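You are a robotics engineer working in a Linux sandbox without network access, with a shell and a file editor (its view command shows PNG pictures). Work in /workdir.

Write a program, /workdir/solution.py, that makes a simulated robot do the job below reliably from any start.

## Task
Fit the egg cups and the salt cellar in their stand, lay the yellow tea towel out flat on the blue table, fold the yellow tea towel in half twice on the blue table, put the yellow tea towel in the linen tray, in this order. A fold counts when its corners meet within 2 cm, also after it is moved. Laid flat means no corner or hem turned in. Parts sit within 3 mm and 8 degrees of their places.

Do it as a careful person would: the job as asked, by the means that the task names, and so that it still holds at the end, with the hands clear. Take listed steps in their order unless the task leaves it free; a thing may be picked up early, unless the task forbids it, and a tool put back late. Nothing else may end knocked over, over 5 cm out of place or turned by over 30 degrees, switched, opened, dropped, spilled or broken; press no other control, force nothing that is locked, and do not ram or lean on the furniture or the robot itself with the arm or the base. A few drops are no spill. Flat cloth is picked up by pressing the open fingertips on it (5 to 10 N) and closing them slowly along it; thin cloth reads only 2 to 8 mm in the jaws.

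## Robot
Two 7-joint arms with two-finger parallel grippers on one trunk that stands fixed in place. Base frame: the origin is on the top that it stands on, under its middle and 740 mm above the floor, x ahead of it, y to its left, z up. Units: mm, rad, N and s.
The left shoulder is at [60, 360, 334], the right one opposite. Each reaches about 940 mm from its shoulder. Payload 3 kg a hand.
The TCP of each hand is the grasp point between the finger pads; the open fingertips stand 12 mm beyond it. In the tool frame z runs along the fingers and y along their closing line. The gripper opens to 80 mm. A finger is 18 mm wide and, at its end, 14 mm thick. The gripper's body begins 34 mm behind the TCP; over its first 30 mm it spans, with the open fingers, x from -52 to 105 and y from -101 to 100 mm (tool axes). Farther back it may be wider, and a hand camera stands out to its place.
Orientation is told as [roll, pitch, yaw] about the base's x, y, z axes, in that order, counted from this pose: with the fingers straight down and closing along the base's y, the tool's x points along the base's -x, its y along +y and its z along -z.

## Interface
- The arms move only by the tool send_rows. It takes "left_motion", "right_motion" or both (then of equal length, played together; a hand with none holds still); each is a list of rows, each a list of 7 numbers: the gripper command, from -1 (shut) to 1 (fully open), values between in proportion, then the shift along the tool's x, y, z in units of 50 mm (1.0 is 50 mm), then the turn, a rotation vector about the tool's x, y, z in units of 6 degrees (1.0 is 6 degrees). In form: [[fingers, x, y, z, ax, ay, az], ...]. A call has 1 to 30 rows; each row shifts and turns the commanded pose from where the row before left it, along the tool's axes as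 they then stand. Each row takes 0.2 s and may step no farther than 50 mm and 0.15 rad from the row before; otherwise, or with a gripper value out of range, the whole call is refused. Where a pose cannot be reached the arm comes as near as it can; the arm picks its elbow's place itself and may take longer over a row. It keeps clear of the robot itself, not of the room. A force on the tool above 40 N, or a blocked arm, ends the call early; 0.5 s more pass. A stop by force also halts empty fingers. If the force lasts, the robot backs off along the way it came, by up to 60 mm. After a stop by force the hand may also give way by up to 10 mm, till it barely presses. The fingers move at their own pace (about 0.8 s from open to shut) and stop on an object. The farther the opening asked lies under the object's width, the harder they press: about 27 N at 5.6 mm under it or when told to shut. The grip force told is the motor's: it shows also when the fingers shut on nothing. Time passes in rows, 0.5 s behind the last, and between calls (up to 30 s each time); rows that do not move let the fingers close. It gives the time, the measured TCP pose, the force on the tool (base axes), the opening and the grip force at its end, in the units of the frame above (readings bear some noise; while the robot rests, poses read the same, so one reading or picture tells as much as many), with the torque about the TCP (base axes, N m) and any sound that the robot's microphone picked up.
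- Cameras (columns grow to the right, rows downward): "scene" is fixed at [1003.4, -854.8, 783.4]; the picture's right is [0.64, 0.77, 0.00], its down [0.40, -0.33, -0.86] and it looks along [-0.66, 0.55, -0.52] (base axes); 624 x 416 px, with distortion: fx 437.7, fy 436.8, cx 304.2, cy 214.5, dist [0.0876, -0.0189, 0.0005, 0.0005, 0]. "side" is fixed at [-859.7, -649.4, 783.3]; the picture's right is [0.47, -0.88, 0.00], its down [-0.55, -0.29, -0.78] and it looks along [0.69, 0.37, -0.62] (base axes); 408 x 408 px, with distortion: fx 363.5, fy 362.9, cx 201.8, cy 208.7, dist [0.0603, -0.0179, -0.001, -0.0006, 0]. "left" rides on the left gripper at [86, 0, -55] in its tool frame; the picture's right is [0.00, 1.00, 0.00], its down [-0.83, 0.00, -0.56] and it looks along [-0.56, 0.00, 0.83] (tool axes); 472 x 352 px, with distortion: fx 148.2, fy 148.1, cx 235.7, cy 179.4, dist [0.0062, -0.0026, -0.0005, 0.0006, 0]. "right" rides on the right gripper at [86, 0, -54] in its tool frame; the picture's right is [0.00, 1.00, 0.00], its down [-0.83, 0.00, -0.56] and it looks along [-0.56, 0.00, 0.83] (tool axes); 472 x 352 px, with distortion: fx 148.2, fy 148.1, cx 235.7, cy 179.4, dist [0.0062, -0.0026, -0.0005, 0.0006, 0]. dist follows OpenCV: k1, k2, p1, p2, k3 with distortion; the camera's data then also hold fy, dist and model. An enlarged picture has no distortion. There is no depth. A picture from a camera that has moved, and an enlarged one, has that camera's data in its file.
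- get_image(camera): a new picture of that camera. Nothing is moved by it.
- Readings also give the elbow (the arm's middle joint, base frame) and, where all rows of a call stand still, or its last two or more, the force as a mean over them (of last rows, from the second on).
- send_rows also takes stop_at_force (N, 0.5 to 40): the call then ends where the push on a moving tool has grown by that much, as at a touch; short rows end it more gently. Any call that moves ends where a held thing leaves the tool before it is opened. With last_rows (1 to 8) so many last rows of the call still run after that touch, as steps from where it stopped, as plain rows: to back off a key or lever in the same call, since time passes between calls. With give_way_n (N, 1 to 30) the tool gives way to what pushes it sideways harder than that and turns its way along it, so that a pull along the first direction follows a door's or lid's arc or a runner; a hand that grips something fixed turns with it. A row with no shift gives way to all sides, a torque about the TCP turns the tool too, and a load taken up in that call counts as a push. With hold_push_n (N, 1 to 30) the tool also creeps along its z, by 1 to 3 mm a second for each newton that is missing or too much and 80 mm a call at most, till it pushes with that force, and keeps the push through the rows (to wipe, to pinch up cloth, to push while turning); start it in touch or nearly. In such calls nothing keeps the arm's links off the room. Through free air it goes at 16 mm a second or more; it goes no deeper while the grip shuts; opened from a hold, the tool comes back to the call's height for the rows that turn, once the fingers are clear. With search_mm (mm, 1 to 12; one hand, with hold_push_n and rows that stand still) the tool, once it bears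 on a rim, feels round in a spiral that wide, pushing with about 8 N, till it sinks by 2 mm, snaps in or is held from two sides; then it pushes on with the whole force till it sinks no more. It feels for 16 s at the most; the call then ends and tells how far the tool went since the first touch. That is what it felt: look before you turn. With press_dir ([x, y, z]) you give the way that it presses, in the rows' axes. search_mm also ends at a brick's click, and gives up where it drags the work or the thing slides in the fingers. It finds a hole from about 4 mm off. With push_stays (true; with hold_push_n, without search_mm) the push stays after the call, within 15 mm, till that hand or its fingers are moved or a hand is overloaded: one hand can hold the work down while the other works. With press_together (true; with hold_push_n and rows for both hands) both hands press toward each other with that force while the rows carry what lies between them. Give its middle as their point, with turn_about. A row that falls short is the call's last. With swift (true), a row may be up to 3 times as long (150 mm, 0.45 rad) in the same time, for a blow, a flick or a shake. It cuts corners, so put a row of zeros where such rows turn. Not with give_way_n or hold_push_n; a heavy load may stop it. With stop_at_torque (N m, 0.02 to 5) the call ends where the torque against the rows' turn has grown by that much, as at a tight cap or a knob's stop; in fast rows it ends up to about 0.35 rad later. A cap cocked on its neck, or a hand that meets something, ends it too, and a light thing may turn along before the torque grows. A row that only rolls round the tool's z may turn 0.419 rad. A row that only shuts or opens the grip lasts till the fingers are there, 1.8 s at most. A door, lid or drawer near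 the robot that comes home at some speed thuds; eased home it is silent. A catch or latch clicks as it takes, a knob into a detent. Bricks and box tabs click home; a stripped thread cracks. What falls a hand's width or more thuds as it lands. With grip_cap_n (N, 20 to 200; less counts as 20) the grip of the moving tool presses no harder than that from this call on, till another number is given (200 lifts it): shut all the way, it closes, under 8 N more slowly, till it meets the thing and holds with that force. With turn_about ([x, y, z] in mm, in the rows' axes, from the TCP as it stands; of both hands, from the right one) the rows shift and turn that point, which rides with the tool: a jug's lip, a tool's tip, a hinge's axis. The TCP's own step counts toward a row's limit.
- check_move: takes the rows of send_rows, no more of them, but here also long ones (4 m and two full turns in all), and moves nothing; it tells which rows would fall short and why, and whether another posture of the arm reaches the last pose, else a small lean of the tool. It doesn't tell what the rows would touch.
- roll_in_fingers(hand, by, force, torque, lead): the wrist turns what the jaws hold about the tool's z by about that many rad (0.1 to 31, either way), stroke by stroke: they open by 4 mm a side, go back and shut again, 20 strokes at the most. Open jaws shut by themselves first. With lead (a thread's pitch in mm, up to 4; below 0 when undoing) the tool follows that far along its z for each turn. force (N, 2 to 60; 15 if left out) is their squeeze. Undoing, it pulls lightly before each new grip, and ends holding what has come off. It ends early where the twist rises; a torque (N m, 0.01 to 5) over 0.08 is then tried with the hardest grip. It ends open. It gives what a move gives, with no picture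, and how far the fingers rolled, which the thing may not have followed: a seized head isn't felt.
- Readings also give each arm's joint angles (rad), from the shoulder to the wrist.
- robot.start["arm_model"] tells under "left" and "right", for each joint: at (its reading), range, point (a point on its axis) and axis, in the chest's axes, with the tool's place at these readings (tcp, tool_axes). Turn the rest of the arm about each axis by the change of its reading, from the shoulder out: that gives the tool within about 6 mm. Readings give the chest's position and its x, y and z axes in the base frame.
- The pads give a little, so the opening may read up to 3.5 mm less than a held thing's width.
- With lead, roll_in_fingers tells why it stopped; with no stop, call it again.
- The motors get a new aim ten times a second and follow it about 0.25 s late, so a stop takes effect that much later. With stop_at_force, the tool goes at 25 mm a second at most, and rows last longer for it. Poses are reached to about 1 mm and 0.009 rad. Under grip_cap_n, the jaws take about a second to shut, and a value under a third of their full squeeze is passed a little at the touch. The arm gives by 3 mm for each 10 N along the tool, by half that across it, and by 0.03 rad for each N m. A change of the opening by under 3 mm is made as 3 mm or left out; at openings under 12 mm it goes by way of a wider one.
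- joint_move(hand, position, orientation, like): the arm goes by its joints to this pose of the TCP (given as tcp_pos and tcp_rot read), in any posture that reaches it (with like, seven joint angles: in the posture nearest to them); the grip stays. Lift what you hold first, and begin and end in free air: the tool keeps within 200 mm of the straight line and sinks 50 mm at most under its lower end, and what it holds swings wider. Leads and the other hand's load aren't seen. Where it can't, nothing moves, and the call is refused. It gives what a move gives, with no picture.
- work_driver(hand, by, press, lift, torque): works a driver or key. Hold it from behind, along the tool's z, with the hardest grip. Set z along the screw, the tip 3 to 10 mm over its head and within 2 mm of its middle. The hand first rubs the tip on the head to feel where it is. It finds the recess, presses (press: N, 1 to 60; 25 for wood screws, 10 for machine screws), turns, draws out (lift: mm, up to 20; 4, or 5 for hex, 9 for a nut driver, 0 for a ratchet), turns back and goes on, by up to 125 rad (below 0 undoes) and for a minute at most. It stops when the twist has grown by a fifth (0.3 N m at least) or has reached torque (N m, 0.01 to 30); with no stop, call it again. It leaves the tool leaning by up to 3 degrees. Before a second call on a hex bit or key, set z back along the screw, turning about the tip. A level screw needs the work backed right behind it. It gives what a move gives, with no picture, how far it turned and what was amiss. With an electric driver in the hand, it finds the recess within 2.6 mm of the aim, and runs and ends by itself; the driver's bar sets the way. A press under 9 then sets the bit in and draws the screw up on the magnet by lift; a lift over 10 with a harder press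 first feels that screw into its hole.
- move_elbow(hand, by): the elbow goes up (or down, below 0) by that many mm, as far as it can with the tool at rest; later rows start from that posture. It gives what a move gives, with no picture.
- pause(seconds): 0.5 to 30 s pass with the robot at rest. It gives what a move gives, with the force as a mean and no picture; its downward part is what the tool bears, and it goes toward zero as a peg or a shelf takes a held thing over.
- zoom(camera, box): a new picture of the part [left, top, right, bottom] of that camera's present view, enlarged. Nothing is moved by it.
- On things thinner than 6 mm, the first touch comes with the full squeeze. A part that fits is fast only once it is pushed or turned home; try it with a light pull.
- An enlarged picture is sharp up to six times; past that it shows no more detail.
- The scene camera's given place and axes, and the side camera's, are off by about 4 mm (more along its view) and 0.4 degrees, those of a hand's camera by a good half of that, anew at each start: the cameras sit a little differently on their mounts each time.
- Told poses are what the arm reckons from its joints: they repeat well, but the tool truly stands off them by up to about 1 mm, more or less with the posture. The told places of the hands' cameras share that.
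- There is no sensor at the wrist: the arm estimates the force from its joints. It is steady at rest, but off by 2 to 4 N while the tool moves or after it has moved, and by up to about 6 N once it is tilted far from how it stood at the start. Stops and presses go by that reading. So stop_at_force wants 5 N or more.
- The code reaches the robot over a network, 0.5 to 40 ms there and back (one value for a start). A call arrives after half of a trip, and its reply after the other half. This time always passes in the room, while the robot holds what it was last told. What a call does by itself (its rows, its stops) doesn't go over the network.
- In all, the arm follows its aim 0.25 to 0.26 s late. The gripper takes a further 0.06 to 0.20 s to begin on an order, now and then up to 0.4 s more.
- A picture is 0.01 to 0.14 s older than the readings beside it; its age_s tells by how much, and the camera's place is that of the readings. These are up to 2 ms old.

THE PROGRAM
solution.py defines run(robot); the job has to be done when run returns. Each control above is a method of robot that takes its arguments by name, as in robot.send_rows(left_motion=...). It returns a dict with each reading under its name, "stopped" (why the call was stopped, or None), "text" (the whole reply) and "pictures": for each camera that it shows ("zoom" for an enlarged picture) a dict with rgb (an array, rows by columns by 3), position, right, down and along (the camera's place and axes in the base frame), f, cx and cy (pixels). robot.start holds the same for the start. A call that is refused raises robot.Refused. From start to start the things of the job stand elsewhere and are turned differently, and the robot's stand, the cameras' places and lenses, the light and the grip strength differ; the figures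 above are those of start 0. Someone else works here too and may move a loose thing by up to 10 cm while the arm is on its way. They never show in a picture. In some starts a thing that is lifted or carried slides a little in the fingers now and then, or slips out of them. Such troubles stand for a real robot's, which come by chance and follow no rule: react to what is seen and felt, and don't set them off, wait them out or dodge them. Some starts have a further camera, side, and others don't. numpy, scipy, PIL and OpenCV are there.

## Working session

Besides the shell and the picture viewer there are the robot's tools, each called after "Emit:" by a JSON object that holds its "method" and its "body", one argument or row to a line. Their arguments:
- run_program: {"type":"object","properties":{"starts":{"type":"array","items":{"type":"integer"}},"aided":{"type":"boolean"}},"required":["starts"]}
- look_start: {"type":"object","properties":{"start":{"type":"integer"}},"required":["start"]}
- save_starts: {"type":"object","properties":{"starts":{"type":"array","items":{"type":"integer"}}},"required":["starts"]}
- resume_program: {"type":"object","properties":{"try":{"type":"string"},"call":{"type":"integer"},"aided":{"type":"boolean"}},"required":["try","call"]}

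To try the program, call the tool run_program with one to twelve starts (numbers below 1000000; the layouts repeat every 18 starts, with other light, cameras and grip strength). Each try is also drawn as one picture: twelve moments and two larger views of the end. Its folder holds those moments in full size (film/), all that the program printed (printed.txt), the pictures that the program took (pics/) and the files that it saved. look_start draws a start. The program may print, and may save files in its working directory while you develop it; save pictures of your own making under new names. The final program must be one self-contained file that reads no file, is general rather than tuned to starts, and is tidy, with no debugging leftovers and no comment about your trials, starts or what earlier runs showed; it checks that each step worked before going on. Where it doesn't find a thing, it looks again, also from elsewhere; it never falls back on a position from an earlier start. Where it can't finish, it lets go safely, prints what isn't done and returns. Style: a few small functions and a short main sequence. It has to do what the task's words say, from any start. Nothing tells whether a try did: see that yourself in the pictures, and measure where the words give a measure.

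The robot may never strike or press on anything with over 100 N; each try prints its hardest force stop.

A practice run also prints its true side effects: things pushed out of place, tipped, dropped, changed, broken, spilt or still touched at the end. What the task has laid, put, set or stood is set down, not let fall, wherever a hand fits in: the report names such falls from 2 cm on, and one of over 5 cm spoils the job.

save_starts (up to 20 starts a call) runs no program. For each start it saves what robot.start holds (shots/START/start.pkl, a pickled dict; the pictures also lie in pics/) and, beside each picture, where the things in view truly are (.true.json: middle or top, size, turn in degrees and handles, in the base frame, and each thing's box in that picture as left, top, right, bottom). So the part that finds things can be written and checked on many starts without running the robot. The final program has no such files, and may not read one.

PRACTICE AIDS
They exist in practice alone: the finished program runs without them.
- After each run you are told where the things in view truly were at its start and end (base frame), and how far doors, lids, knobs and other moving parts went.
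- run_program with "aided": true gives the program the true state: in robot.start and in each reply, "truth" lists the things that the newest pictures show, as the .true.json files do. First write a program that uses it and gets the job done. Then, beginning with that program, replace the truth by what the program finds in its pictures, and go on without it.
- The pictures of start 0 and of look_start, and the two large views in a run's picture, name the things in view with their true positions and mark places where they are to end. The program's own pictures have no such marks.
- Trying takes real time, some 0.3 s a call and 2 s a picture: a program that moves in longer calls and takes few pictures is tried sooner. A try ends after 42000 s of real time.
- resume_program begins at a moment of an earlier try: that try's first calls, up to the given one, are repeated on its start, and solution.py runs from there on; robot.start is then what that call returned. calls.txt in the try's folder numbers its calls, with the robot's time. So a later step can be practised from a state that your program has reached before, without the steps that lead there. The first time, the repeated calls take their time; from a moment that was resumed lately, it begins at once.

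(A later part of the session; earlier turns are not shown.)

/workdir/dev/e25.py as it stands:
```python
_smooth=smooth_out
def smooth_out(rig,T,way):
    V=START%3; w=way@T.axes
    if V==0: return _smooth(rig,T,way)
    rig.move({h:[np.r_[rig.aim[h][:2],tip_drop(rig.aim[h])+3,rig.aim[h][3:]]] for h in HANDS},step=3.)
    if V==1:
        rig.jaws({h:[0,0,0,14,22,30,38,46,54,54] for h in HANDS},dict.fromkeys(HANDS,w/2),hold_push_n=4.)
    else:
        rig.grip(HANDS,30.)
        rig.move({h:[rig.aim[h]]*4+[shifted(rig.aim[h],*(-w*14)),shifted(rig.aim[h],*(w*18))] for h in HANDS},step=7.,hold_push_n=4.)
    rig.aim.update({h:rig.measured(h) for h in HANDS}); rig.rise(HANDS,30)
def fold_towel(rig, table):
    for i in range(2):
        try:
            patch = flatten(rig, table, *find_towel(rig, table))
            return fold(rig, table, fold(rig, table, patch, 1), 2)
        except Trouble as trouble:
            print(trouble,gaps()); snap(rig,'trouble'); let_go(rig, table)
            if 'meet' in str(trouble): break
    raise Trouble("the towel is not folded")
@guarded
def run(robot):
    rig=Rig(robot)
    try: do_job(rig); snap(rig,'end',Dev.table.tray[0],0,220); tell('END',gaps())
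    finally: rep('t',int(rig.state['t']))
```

View /workdir/dev/v.png

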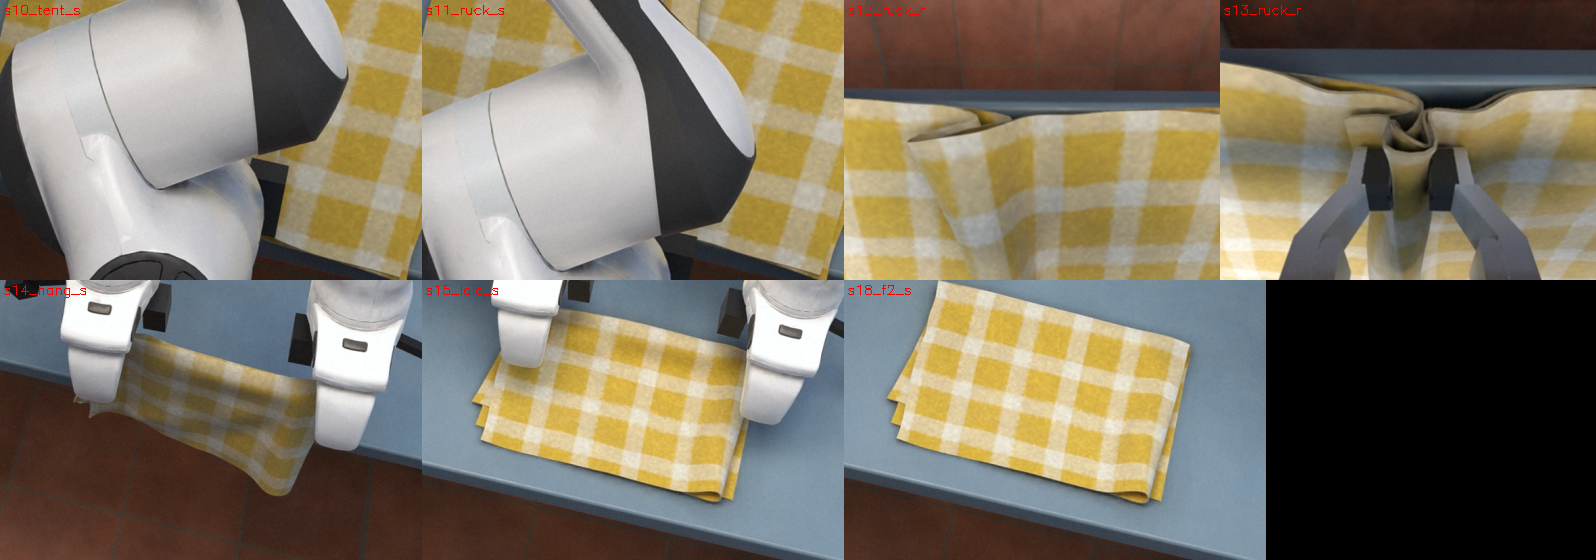

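```bash
cd /workdir/dev && ls parts && wc -l parts/*.py e27.py e25.py && cat e27.py
```

```text
a_motion.py
b_arm.py
c_vision.py
d_table.py
e1_reach.py
e2_parts.py
e3_fit.py
f1_tray.py
f2_towel.py
g_main.py
  202 parts/a_motion.py
   99 parts/b_arm.py
  130 parts/c_vision.py
  124 parts/d_table.py
  134 parts/e1_reach.py
  131 parts/e2_parts.py
  219 parts/e3_fit.py
   66 parts/f1_tray.py
  400 parts/f2_towel.py
   38 parts/g_main.py
   45 e27.py
   25 e25.py
 1613 total
def edge_pose(table, xy, z, turn, roll, opening=0.0):
    p = pose(table.at(xy), z, wrist_yaw("right", table.at(xy), turn + table.angle), roll * heading(np.pi / 2 + turn + table.angle))
    return shifted(p, *axes_of(p) @ [0.0, opening / 2, -12.0])
def edge_pair(table, centre, span, z, turn=0.0):
    tips = centre - heading(np.pi / 2 + turn) * span / 2
    return {**table.pair(centre, span, z, turn), "right": edge_pose(table, tips, z - 12+V.get('dz',0)*min(1,(z-22)/50), turn, min(V.get('roll',.7), 0.3 + (z - 22) / 80))}
def lay_hanging(rig, table, pair, centre, span, turn, drop, y, end, out=50, low=None):
    follow(rig, [pair(centre, span + 2, z, turn) for z in (drop / 2, drop + 45)])
    rig.raise_elbows()
    out = np.array([FRONT + out, y]); low=low or drop*.5
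    follow(rig, [pair(centre + (out - centre) * k * k, span + 2, drop + 45, turn * (1 - k)) for k in np.linspace(0, 1, 7)[1:]], 40.0)
    rig.raise_elbows()
    check_hold(rig); snap(rig,'hang',out,drop/2,drop*1.3); rep('hang',S(tc()),[rig.width(h) for h in HANDS])
    follow(rig, [pair(np.array([x,y]), span + 2, z) for x,z in [(out[0], low*1.1), (FRONT - 10, low*.9), (end + 70, 55), (end + 20, 30), (end, 22)]], step=28.0)
    check_hold(rig); snap(rig,'laid',(end+drop/2,y),0,drop*1.2); rep('laid',gaps(),S(tc()))
def fold1(rig,T,patch,V):
    assert pinch_middle(rig,T,patch,1,0)
    lay_hanging(rig,T,T.pair,*hold(rig,T),252,20.,FRONT+V.get('over',33)-238); release_fold(rig,T); patch=survey(rig,T,middle=60.); rep('GAPS1',gaps(),S(tc()))
    return patch
def fold2(rig,T,patch,V):
    near, far = patch.corners[[0, 3]].mean(0), patch.corners[[1, 2]].mean(0); way = unit(far - near); phi=V.get('phi',.8)
    y=far[1]+V.get('dy',0); qx=V.get('qx',10); near=near+way*V.get('ln',13)
    def Q(x,z,w=80.): return edge_pose(T,(FRONT+x,y),z,np.pi/2,phi,w)
    rig.opening['right']=80.
    J,c=present_space(rig,T,'right').best_postures(Q(30,90)[None,None]); assert travel(rig,T,'right',J[0]); rig.go({'right':[Q(85,15)],'left':[T.pose('left',near,200,0.)]}); rig.go({'right':[Q(50,-38),Q(qx,-38)]},step=15.)
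    rig.go({'right':[Q(qx,5)]},step=6.); g=Q(qx,5,0)
    W=np.array([80,70,60,50,40,30,20,12,0,0.]); rig.call('send_rows',right_motion=[[w/40-1,*((Q(qx,5,w)-Q(qx,5,v))[:3]@axes_of(g)/50).tolist(),0,0,0] for v,w in zip(W,W[1:])]); rig.aim['right']=g; rig.opening['right']=0.
    rep('face',rig.width('right'))
    pinch(rig,T,{'left':(near,across(way))},V.get('lo',58.),2)
    H=V.get('H',52); inw=np.r_[-35*T.axes[0],0,0,0,0]; L=rig.aim['left']
    rig.go({'right':[Q(qx-8,H,0),Q(qx-35,H,0),Q(qx-35,H-14,0)],'left':[L+inw*.2,L+inw,shifted(L+inw,dz=-6)]},step=12.); snap(rig,'tent',(330,y),20,130)
    rig.grip(['right'],24.); A=rig.aim['right']; rig.go({'right':[shifted(A,*(50*T.axes[0]),8)]},step=15.); snap(rig,'ruck',(330,y),20,130)
    near=T.of(rig.aim['left']); tip=near+V.get('span',222)*unit(np.array([FRONT+qx-35,y])-near); rig.opening['right']=80.
    rig.go({'right':[Q(30,90,0),T.pose('right',tip,110,np.pi)]}); Dev.tag='ruck'; look(rig,'right',lifted(T.at(tip+QUARTERS*70),15))
    rig.go({'right':[T.pose('right',tip,V.get('z',22),np.pi)]},step=20.); rig.jaws({'right':[70,60,50,40,30,20,12,0,0]}); rep('ruck',rig.width('right')); look(rig,'right',lifted(T.at(tip+QUARTERS*50),15))
    rig.go({'right':[shifted(rig.aim['right'],dz=25)]})
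    lay_hanging(rig,T,T.pair,*hold(rig,T),175,100.,FRONT-185,V.get('out',60),V.get('low',80))
    release_fold(rig,T); patch=survey(rig,T); rep('GAPS2',gaps(),S(tc())); snap(rig,'f2',(280,100),0,200); return patch
@guarded
def run(robot):
    global V
    V=variant(); rig,T=resumed(robot); patch=towel_on_table(rig,T)
    if V.get('f1'): patch=fold1(rig,T,patch,V)
    patch=fold2(rig,T,patch,V)
    if V.get('tray') and max(eval(gaps()))<35: load_tray(rig,T,patch)
```

```bash
cd /workdir/dev && cat parts/f2_towel.py parts/g_main.py
```

```text
# ---------------------------------------------------------------- seeing the towel

TOWEL = np.array([350.0, 505.0])
FRONT, MIDDLE = TABLE_HALF[0], 100.0


class Patch:
    """The points of the table's frame that the towel covers."""

    def __init__(self, grid, mask, colour):
        self.points = grid[mask]
        self.area = mask.sum() * (grid[1, 0, 0] - grid[0, 0, 0]) ** 2
        if self.area < 1500:
            raise Trouble("the towel is not to be seen")
        self.edge = grid[mask & ~ndimage.binary_erosion(mask)]
        self.corners = np.array([self.farthest(way) for way in QUARTERS])
        self.size = abs(self.corners - self.corners[[1, 0, 3, 2]]).mean(0), abs(self.corners - self.corners[::-1]).mean(0)
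        self.size = length(np.array(self.size))
        slope = np.dot(np.dstack(np.gradient(ndimage.gaussian_filter(colour[..., 1], 1)))[mask], [1, 1j])
        self.weave = slope ** 4 / np.maximum(abs(slope), 1e-6) ** 2

    def farthest(self, way):
        return self.edge[np.argmax(self.edge @ np.asarray(way, float))]

    def inward(self, tip):
        return unit(self.points[length(self.points - tip) < 50].mean(0) - tip)

    def runs_along(self, point, way):
        """How well the checks round a point run along that way."""
        return (self.weave[length(self.points - point) < 50].sum() * np.exp(-4j * angle_of(way))).real

    def misfit(self, size):
        """How far the corners (near left, far left, far right, near right) lie from those of such a rectangle."""
        corners, ideal = self.corners - self.corners.mean(0), QUARTERS * size / 2
        turn = np.arctan2((across(ideal) * corners).sum(), (ideal * corners).sum())
        return length(turned(ideal, turn) - corners).max()

    def is_flat(self):
        return self.misfit(TOWEL) < 11 and self.area > 0.96 * TOWEL.prod()


def towel_on_table(rig, table, hands=HANDS):
    """The towel, as those hands see it from where they are."""
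    views = []
    for h in hands:
        y = table.of(rig.aim[h])[1]
        field = [(x, y + SIDE[h] * dy) for x in (-110, 400) for dy in (-215, 150)]
        views.append(look(rig, h, lifted(table.at(field))))
    grid = lattice((-160, -330), (FRONT - 1, 560), 2.0)
    colour, seen = top_view(views, lifted(table.at(grid)))
    free = seen & (inside(grid, *table.tray, TRAY_HALF) < -5) & (inside(table.at(grid), *table.stand, STAND.half) < -8)
    yellow = (free & (colour[..., 1] > 0.6) & (colour[..., 2] > 0.25)).astype(np.uint8)
    cloth = (free & (colour[..., 1] > 0.25)).astype(np.uint8) & cv2.dilate(yellow, disc(14))
    return Patch(grid, main_part(cv2.morphologyEx(cloth, cv2.MORPH_OPEN, disc(1)), yellow), colour)


def survey(rig, table, hands=HANDS, middle=MIDDLE):
    """Looks down on the towel from over its two ends."""
    lift(rig, table, hands, 130)
    goals = {h: table.pose(h, (190, middle + 215 * SIDE[h]), 300, -SIDE[h] * np.pi / 2) for h in hands}
    for h in hands:
        if length(rig.aim[h][:2] - goals[h][:2]) > 450:
            hover(rig, table, h, table.of(goals[h]), 300, -SIDE[h] * np.pi / 2)
    rig.go({h: [goal] for h, goal in goals.items()})
    rig.raise_elbows(hands)
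    for h in hands:
        straighten(rig, table, h)
    return towel_on_table(rig, table, hands)


def towel_in_heap(rig, table):
    """The towel as the right hand sees it beside the table."""
    grid = lattice((-400, -1300), (420, -450), 3.0)
    colour, seen = look(rig, "right").sample(lifted(table.at(grid), 6.0))
    colour = colour - np.median(colour[seen], axis=0) * [0, 1, 1]
    yellow = (seen & (colour[..., 1] > 0.05) & (colour[..., 2] > 0.2)).astype(np.uint8)
    yellow = cv2.morphologyEx(yellow, cv2.MORPH_OPEN, disc(1))
    return Patch(grid, main_part(cv2.morphologyEx(yellow, cv2.MORPH_CLOSE, disc(6)), yellow), colour)


# ---------------------------------------------------------------- handling the towel

def pinch(rig, table, spots, opening, layers=1, force=5.0, roll=0.0, sweep=0.0, wary=False):
    """Presses the open fingertips on the cloth, closes them slowly and lifts it a little. Tells whether that worked.

    Each hand has a spot: its point, and the way along which it closes. With roll, the finger that this way
    points from is the lower one; with sweep, the other one does that much more of the closing.
    """
    poses, drift = {}, {}
    for h, (point, way) in spots.items():
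        yaw = wrap(angle_of(way) + np.pi / 2, rig.aim[h][3] - table.angle, np.pi)
        poses[h] = table.pose(h, point, 15, yaw)
        poses[h][2] = tip_drop(poses[h]) + 2.5 + 1.2 * layers
        poses[h][4:] += roll * way @ table.axes
        drift[h] = sweep / 2 * way @ table.axes
        rig.opening[h] = opening
    rig.go({h: [shifted(p, dz=85)] for h, p in poses.items()})
    rig.raise_elbows(poses)
    if wary:
        rig.move({h: [p] for h, p in poses.items()}, stop_at_force=10.0)
    else:
        rig.go({h: [shifted(p, dz=25)] for h, p in poses.items()}, step=20.0)
        rig.move({h: [p] for h, p in poses.items()}, step=6.0)
    for _ in range(3):
        widths = [opening] * 4 + [*np.linspace(opening, 12, int(opening / 4) - 2), 0, 0] if opening > 16 else [0]
        if not rig.jaws(dict.fromkeys(poses, widths), drift, hold_push_n=force):
            break
        opening = min(rig.width(h) for h in poses)
    rig.rise(poses, 40)
    return all(rig.holds(h) for h in poses)


def pinch_tip(rig, table, hand, patch, tip, depth=22.0, opening=50.0):
    """Takes a pointed end of the towel between the fingers."""
    inward = patch.inward(tip)
    point = tip + depth * inward
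    rig.opening[hand] = opening
    rig.go({hand: [table.pose(hand, point, 130, table.facing(hand, point, angle_of(inward)))]})
    return pinch(rig, table, {hand: (point, across(inward))}, opening)


def take_tip(rig, table, hand, way, depth, opening, patch=None, middle=MIDDLE):
    """Takes the end of the towel that lies farthest along a way, a little deeper after each miss."""
    for attempt in range(4):
        patch = patch if patch and not attempt else survey(rig, table, [hand], middle)
        if pinch_tip(rig, table, hand, patch, patch.farthest(way), depth + 4 * attempt, opening):
            return
        let_go(rig, table, [hand])
    raise Trouble("a corner of the towel cannot be picked up")


def hold(rig, table):
    """The middle, the span and the turn of the line between the hands."""
    left, right = table.of(rig.aim["left"]), table.of(rig.aim["right"])
    return (left + right) / 2, length(left - right), wrap(angle_of(left - right) - np.pi / 2)


def check_hold(rig, hands=HANDS):
    if not all(rig.holds(h) for h in hands):
        raise Trouble("the towel slipped out of the fingers")


def stretch(rig, table, most):
    """Draws the hands apart till the towel is taut. Tells their span."""
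    centre, span, turn = hold(rig, table)
    z = rig.aim["left"][2]
    rig.move({h: [p] for h, p in table.pair(centre, span + 10, z, turn).items()}, step=3.0)
    rig.move({h: [p] for h, p in table.pair(centre, most, z, turn).items()}, step=10.0, stop_at_force=6.0)
    check_hold(rig)
    return hold(rig, table)[1]


def lay(rig, table, span, profile, y=MIDDLE, step=32.0):
    """Takes the hands, side by side, through a list of x and z."""
    follow(rig, [table.pair(np.array([x, y]), span, z) for x, z in profile], step)
    check_hold(rig)


def let_go(rig, table, hands=HANDS, opening=40.0, away=(0.0, 0.0)):
    """Lowers the hands that hold the towel, opens them, draws them away and lifts them."""
    held = [h for h in hands if rig.holds(h) and rig.aim[h][2] > 46]
    if held:
        rig.go({h: [np.r_[p[:3], rig.aim[h][3], p[4:]]] for h in held
                for p in [table.pose(h, table.of(rig.aim[h]), 45, rig.aim[h][3] - table.angle)]}, step=30.0)
    rig.grip(hands, opening)
    if any(away):
        rig.shift(hands, *np.array(away) @ table.axes, 15, step=24.0)
    lift(rig, table, hands, 130)


# ---------------------------------------------------------------- laying the towel out

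def fetch_towel(rig, table):
    """Takes the towel from its heap, by the end that is nearest to the blue table, and draws it onto that."""
    hand = "right"
    foot = table.of(SHOULDER[hand])
    for attempt in range(6):
        spot = np.array([20.0 - 60 * (attempt % 3), -830.0])
        if not hover(rig, table, hand, spot, 330, angle_of(spot - foot)):
            continue
        heap = towel_in_heap(rig, table)
        from_middle = heap.edge - heap.points.mean(0)
        awkward = np.maximum(0, abs(length(heap.edge - foot) - 450) - 220)
        tip = heap.edge[np.argmax(length(from_middle) + 0.6 * from_middle @ unit((1.0, 1.0)) - 3 * awkward)]
        inward = heap.inward(tip)
        point = tip + (24 + 8 * attempt) * inward
        radial = angle_of(point - foot)
        yaw = radial + np.clip(wrap(angle_of(inward) - radial, 0, np.pi), -0.6, 0.6)
        rig.go({hand: [table.pose(hand, point, 170, yaw)]})
        if pinch(rig, table, {hand: (point, across(heading(yaw)))}, 56.0, layers=2, wary=True) and carry_over(rig, table):
            return let_go(rig, table, [hand], 80.0, (-45.0, 0.0))
        rig.grip([hand], 56.0)
        lift(rig, table, [hand], 200)
    raise Trouble("the towel cannot be picked up")


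def carry_over(rig, table):
    """Lifts the towel clear of everything, and draws it over the front edge. Tells whether it came off its heap."""
    hand = "right"
    out, radius = heading(bearing(hand, rig.aim[hand])), length(rig.aim[hand][:2] - SHOULDER[hand][:2])
    lift(rig, table, [hand], 200)
    rig.go({hand: [pose(SHOULDER[hand][:2] + out * r, z, rig.aim[hand][3], out * lean)
                   for r, z, lean in ((max(340, radius - 60), 480, 0.1), (400, 740, 0.5))]})
    if not rig.holds(hand):
        return False
    rig.raise_elbows([hand])
    swing(rig, hand, table.pose(hand, (FRONT + 45, -70), 700, 1.2, True), 440, 750)
    rig.go({hand: [table.pose(hand, xy, z, 1.2, z > 100) for xy, z in
                   (((FRONT + 55, 120), 450), ((FRONT + 50, 150), 330), ((60, 50), 300), ((25, 40), 130))]}, step=42.0)
    check_hold(rig, [hand])
    return True


def hold_diagonal(rig, table, patch, way):
    """Gets two opposite corners into the hands: the lowest point of the hanging towel is always a corner."""
    way = way or patch.edge[np.argmax(length(patch.edge - patch.points.mean(0)))] - patch.points.mean(0)
    for _ in range(4):
        rig.go({"right": [table.pose("right", (230, -260), 330, np.pi / 2, True)]})
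        take_tip(rig, table, "left", way, 22.0, 50.0, patch, 0.0)
        lift(rig, table, ["left"], 150)
        rig.go({"left": [table.pose("left", xy, z, -1.0, True) for xy, z in (((200, 60), 480), ((230, -40), 670))]})
        rig.raise_elbows(["left"])
        rig.go({"left": [table.pose("left", xy, z, -1.0, True) for xy, z in (((235, -50), 610), ((130, 350), 340))]}, 40.0)
        check_hold(rig, ["left"])
        take_tip(rig, table, "right", (0.25, -1.0), 22.0, 50.0)
        lift(rig, table, ["right"], 120)
        follow(rig, [table.pair(np.array([190.0, MIDDLE]), 380, 340)])
        rig.raise_elbows()
        span = stretch(rig, table, 585)
        if span > 540:
            return span
        lay(rig, table, span - 20, [(90, 300), (300, 110)])
        let_go(rig, table)
        patch, way = survey(rig, table), (-1.0, 0.0)
    raise Trouble("two opposite corners of the towel cannot be got")


def drop_end(rig, table, hand):
    rig.shift([hand], *np.array([-10.0, -25.0 * SIDE[hand]]) @ table.axes, -25)
    let_go(rig, table, [hand])


def hold_long_edge(rig, table, span):
    """Lays the towel down as it hangs from its diagonal, and takes the upper of its two flaps by the long edge."""
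    lay(rig, table, span - 12, [(80, 310), (90, 265), (210, 170), (325, 75)])
    rig.raise_elbows()
    drop_end(rig, table, "left")
    patch = survey(rig, table, ["left"], 40.0)
    ways = {h: (-0.9, 0.45 * SIDE[h]) for h in HANDS}
    tips = {h: patch.farthest(ways[h]) for h in HANDS}
    ends = {"left": patch.farthest((0.3, 1.0)), "right": table.of(rig.aim["right"])}
    overlap = (tips["left"] + tips["right"]) / 2 + [150, 0]
    if max(HANDS, key=lambda h: patch.runs_along(overlap, ends[h] - tips[h])) == "left":
        take_tip(rig, table, "left", ways["left"], 33.0, 44.0, patch, 40.0)
    else:
        take_tip(rig, table, "left", (0.3, 1.0), 22.0, 50.0, patch)
        drop_end(rig, table, "right")
        take_tip(rig, table, "right", ways["right"], 33.0, 44.0)
    check_hold(rig)


def lay_out(rig, table, inward):
    """Lets the towel hang from the long edge between the hands, and lays it down by drawing it along."""
    lift(rig, table, HANDS, 90)
    follow(rig, [table.pair(np.array([200.0, MIDDLE]), min(hold(rig, table)[1], 430), 390)])
    rig.raise_elbows()
    span = stretch(rig, table, 500) - 4
    if span < 420:
        raise Trouble("the hands do not hold the long edge of the towel")
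    if inward:
        lay(rig, table, span, [(FRONT + 50, 390), (FRONT + 50, 190), (FRONT - 15, 165), (85, 60), (40, 30), (25, 22)])
    else:
        lay(rig, table, span, [(0, 390), (-20, 355), (35, 318), (310, 50), (340, 22)])
    smooth_out(rig, table, np.array([-1.0 if inward else 1.0, 0.0]))


def smooth_out(rig, table, way):
    """Lets go of the corners so that their hems come to lie outward."""
    way = way @ table.axes
    rig.move({h: [np.r_[rig.aim[h][:2], tip_drop(rig.aim[h]) + 2, rig.aim[h][3:]]] for h in HANDS}, step=2.0)
    rig.jaws({h: [14, 23, 32, 41, 50] for h in HANDS}, dict.fromkeys(HANDS, way / 2))
    rig.rise(HANDS, 30)


def pinch_corners(rig, table, patch, far):
    """Takes the two near or the two far corners."""
    for attempt in range(4):
        ends = dict(zip(HANDS, patch.corners[[1, 2] if far else [0, 3]]))
        along = unit(ends["right"] - ends["left"])
        inward = across(along) * (-1 if far else 1)
        spots = {h: (ends[h] + SIDE[h] * along * (13 + 4 * attempt) + inward * 21, inward) for h in HANDS}
        rig.go({h: [table.pose(h, spots[h][0], 130, angle_of(along * SIDE[h]))] for h in HANDS})
        if pinch(rig, table, spots, 50.0 + 2 * attempt, roll=0.025):
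            return
        let_go(rig, table)
        patch = survey(rig, table)
    raise Trouble("the corners of the towel cannot be picked up")


def flatten(rig, table, patch, way):
    """Lays the towel out flat, however it lies on the table."""
    far = True
    if patch.area < 0.6 * TOWEL.prod():
        hold_long_edge(rig, table, hold_diagonal(rig, table, patch, way))
        lay_out(rig, table, True)
        patch = survey(rig, table)
    for _ in range(5):
        if patch.is_flat() or patch.area < 0.6 * TOWEL.prod():
            break
        pinch_corners(rig, table, patch, far)
        lay_out(rig, table, not far)
        patch, far = survey(rig, table), not far
    if not patch.is_flat():
        raise Trouble("the towel does not lie flat")
    return patch


# ---------------------------------------------------------------- folding the towel and putting it away

def pinch_middle(rig, table, patch, layers, attempt, force=5.0):
    """Takes the towel by the line that halves it, with the left hand near and the right one far."""
    near, far = patch.corners[[0, 3]].mean(0), patch.corners[[1, 2]].mean(0)
    way = unit(far - near)
    near, far = near + way * (14 * layers + 3 * attempt), far - way * (14 + 3 * attempt)
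    follow(rig, [table.pair((near + far) / 2, max(length(far - near), 260), 200, turn) for turn in (0.4, 0.8, 1.2, 1.57)])
    spots = {"left": (near, across(way)), "right": (far, across(way))}
    return pinch(rig, table, spots, (58.0 if layers == 1 else 80.0) - 6 * (attempt % 2), layers, force)


def lay_hanging(rig, table, drop):
    """Lifts the towel, which hangs that far, out beyond the front edge and draws it in over that."""
    centre, span, turn = hold(rig, table)
    follow(rig, [table.pair(centre, span + 2, z, turn) for z in (drop / 2, drop + 45)])
    rig.raise_elbows()
    out, end = np.array([FRONT + 50, MIDDLE]), FRONT - drop - 5
    follow(rig, [table.pair(centre + (out - centre) * k * k, span + 2, drop + 45, turn * (1 - k))
                 for k in np.linspace(0, 1, 7)[1:]], 40.0)
    rig.raise_elbows()
    check_hold(rig)
    lay(rig, table, span + 2, [(FRONT + 50, drop * 0.55), (FRONT - 10, drop * 0.45), (end + 70, 55), (end + 20, 30), (end, 22)], step=28.0)


def release_fold(rig, table):
    """Opens the fingers and strokes the fold down flat."""
    rig.grip(HANDS, 22.0)
    rig.shift(HANDS, *np.array([-36.0, 0.0]) @ table.axes, 14, step=10.0)
    lift(rig, table, HANDS, 90)


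def fold(rig, table, patch, layers):
    """Folds the towel, which has that many layers, in half. The fold ends as its near edge."""
    size = patch.size[::-1] / [2, 1]
    for attempt in range(4):
        if pinch_middle(rig, table, patch, layers, attempt):
            break
        let_go(rig, table)
        patch = survey(rig, table)
    else:
        raise Trouble("the towel cannot be picked up by its middle")
    lay_hanging(rig, table, size[0])
    release_fold(rig, table)
    patch = survey(rig, table)
    if patch.misfit(size) > 12:
        raise Trouble("the corners of the folded towel do not meet")
    return patch


def pinch_fold(rig, table, patch, layers, depth=34.0, opening=42.0, force=5.0, sweep=-1.0, roll=None):
    """Takes the folded towel by the ends of its fold, which is its near edge."""
    along = unit(patch.corners[3] - patch.corners[0])
    inward = across(along)
    spots = {}
    for h, corner, inset in zip(HANDS, patch.corners[[0, 3]], (26, -14)):
        point = corner + along * inset
        beside = patch.edge[abs((patch.edge - point) @ along) < 10]
        spots[h] = (point + inward * (((beside - point) @ inward).min() + depth - opening / 2), inward)
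    rig.go({h: [table.pose(h, spots[h][0], 130, angle_of(along * SIDE[h]))] for h in HANDS})
    return pinch(rig, table, spots, opening, layers, force, 1.2 * layers / 54 if roll is None else roll, sweep)


def load_tray(rig, table, patch):
    """Brings the tray up behind the folded towel and draws that in over the rim."""
    along = unit(patch.corners[0] - patch.corners[3])
    beside = np.r_[patch.corners[[0, 3]].mean(0) + across(along) * (TRAY_HALF[1] + 38), angle_of(along)]
    slide_tray(rig, table, (170.0, 480.0, np.pi / 2), (70.0, 410.0, np.pi / 2), beside)
    for _ in range(4):
        if pinch_fold(rig, table, survey(rig, table), 4):
            break
        let_go(rig, table, opening=24.0)
    else:
        raise Trouble("the folded towel cannot be picked up")
    centre, angle = table.tray
    span = hold(rig, table)[1] + 2
    follow(rig, [table.pair(centre + turned((0.0, inward), angle), span, z, angle - np.pi / 2)
                 for inward, z in ((-140, 85), (-80, 95), (20, 70), (60, 45), (78, 28))], 20.0)
    check_hold(rig)
    rig.grip(HANDS, 22.0)
    rig.rise(HANDS, 100)


# ---------------------------------------------------------------- the job

def find_towel(rig, table):
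    """The towel on the blue table, fetched there if need be, and the way in which a corner is known to lie."""
    try:
        patch = survey(rig, table)
        if patch.area > 12000:
            return patch, None
    except Trouble:
        pass
    rest(rig, table, "left")
    fetch_towel(rig, table)
    return survey(rig, table), (1.0, 0.25)


def fold_towel(rig, table):
    """Lays the towel out and folds it twice; if anything goes wrong, it begins again."""
    for _ in range(6):
        try:
            patch = flatten(rig, table, *find_towel(rig, table))
            return fold(rig, table, fold(rig, table, patch, 1), 2)
        except Trouble as trouble:
            print("Beginning again with the towel, because", trouble)
            let_go(rig, table)
    raise Trouble("the towel is not folded")


def do_job(rig):
    table = find_table(rig)
    fill_stand(rig, table)
    see_tray(rig, table)
    home = np.r_[table.tray]
    slide_tray(rig, table, TRAY_ASIDE)
    load_tray(rig, table, fold_towel(rig, table))
    slide_tray(rig, table, (160.0, 250.0, home[2]), home)
    rest(rig, table, "left")
```

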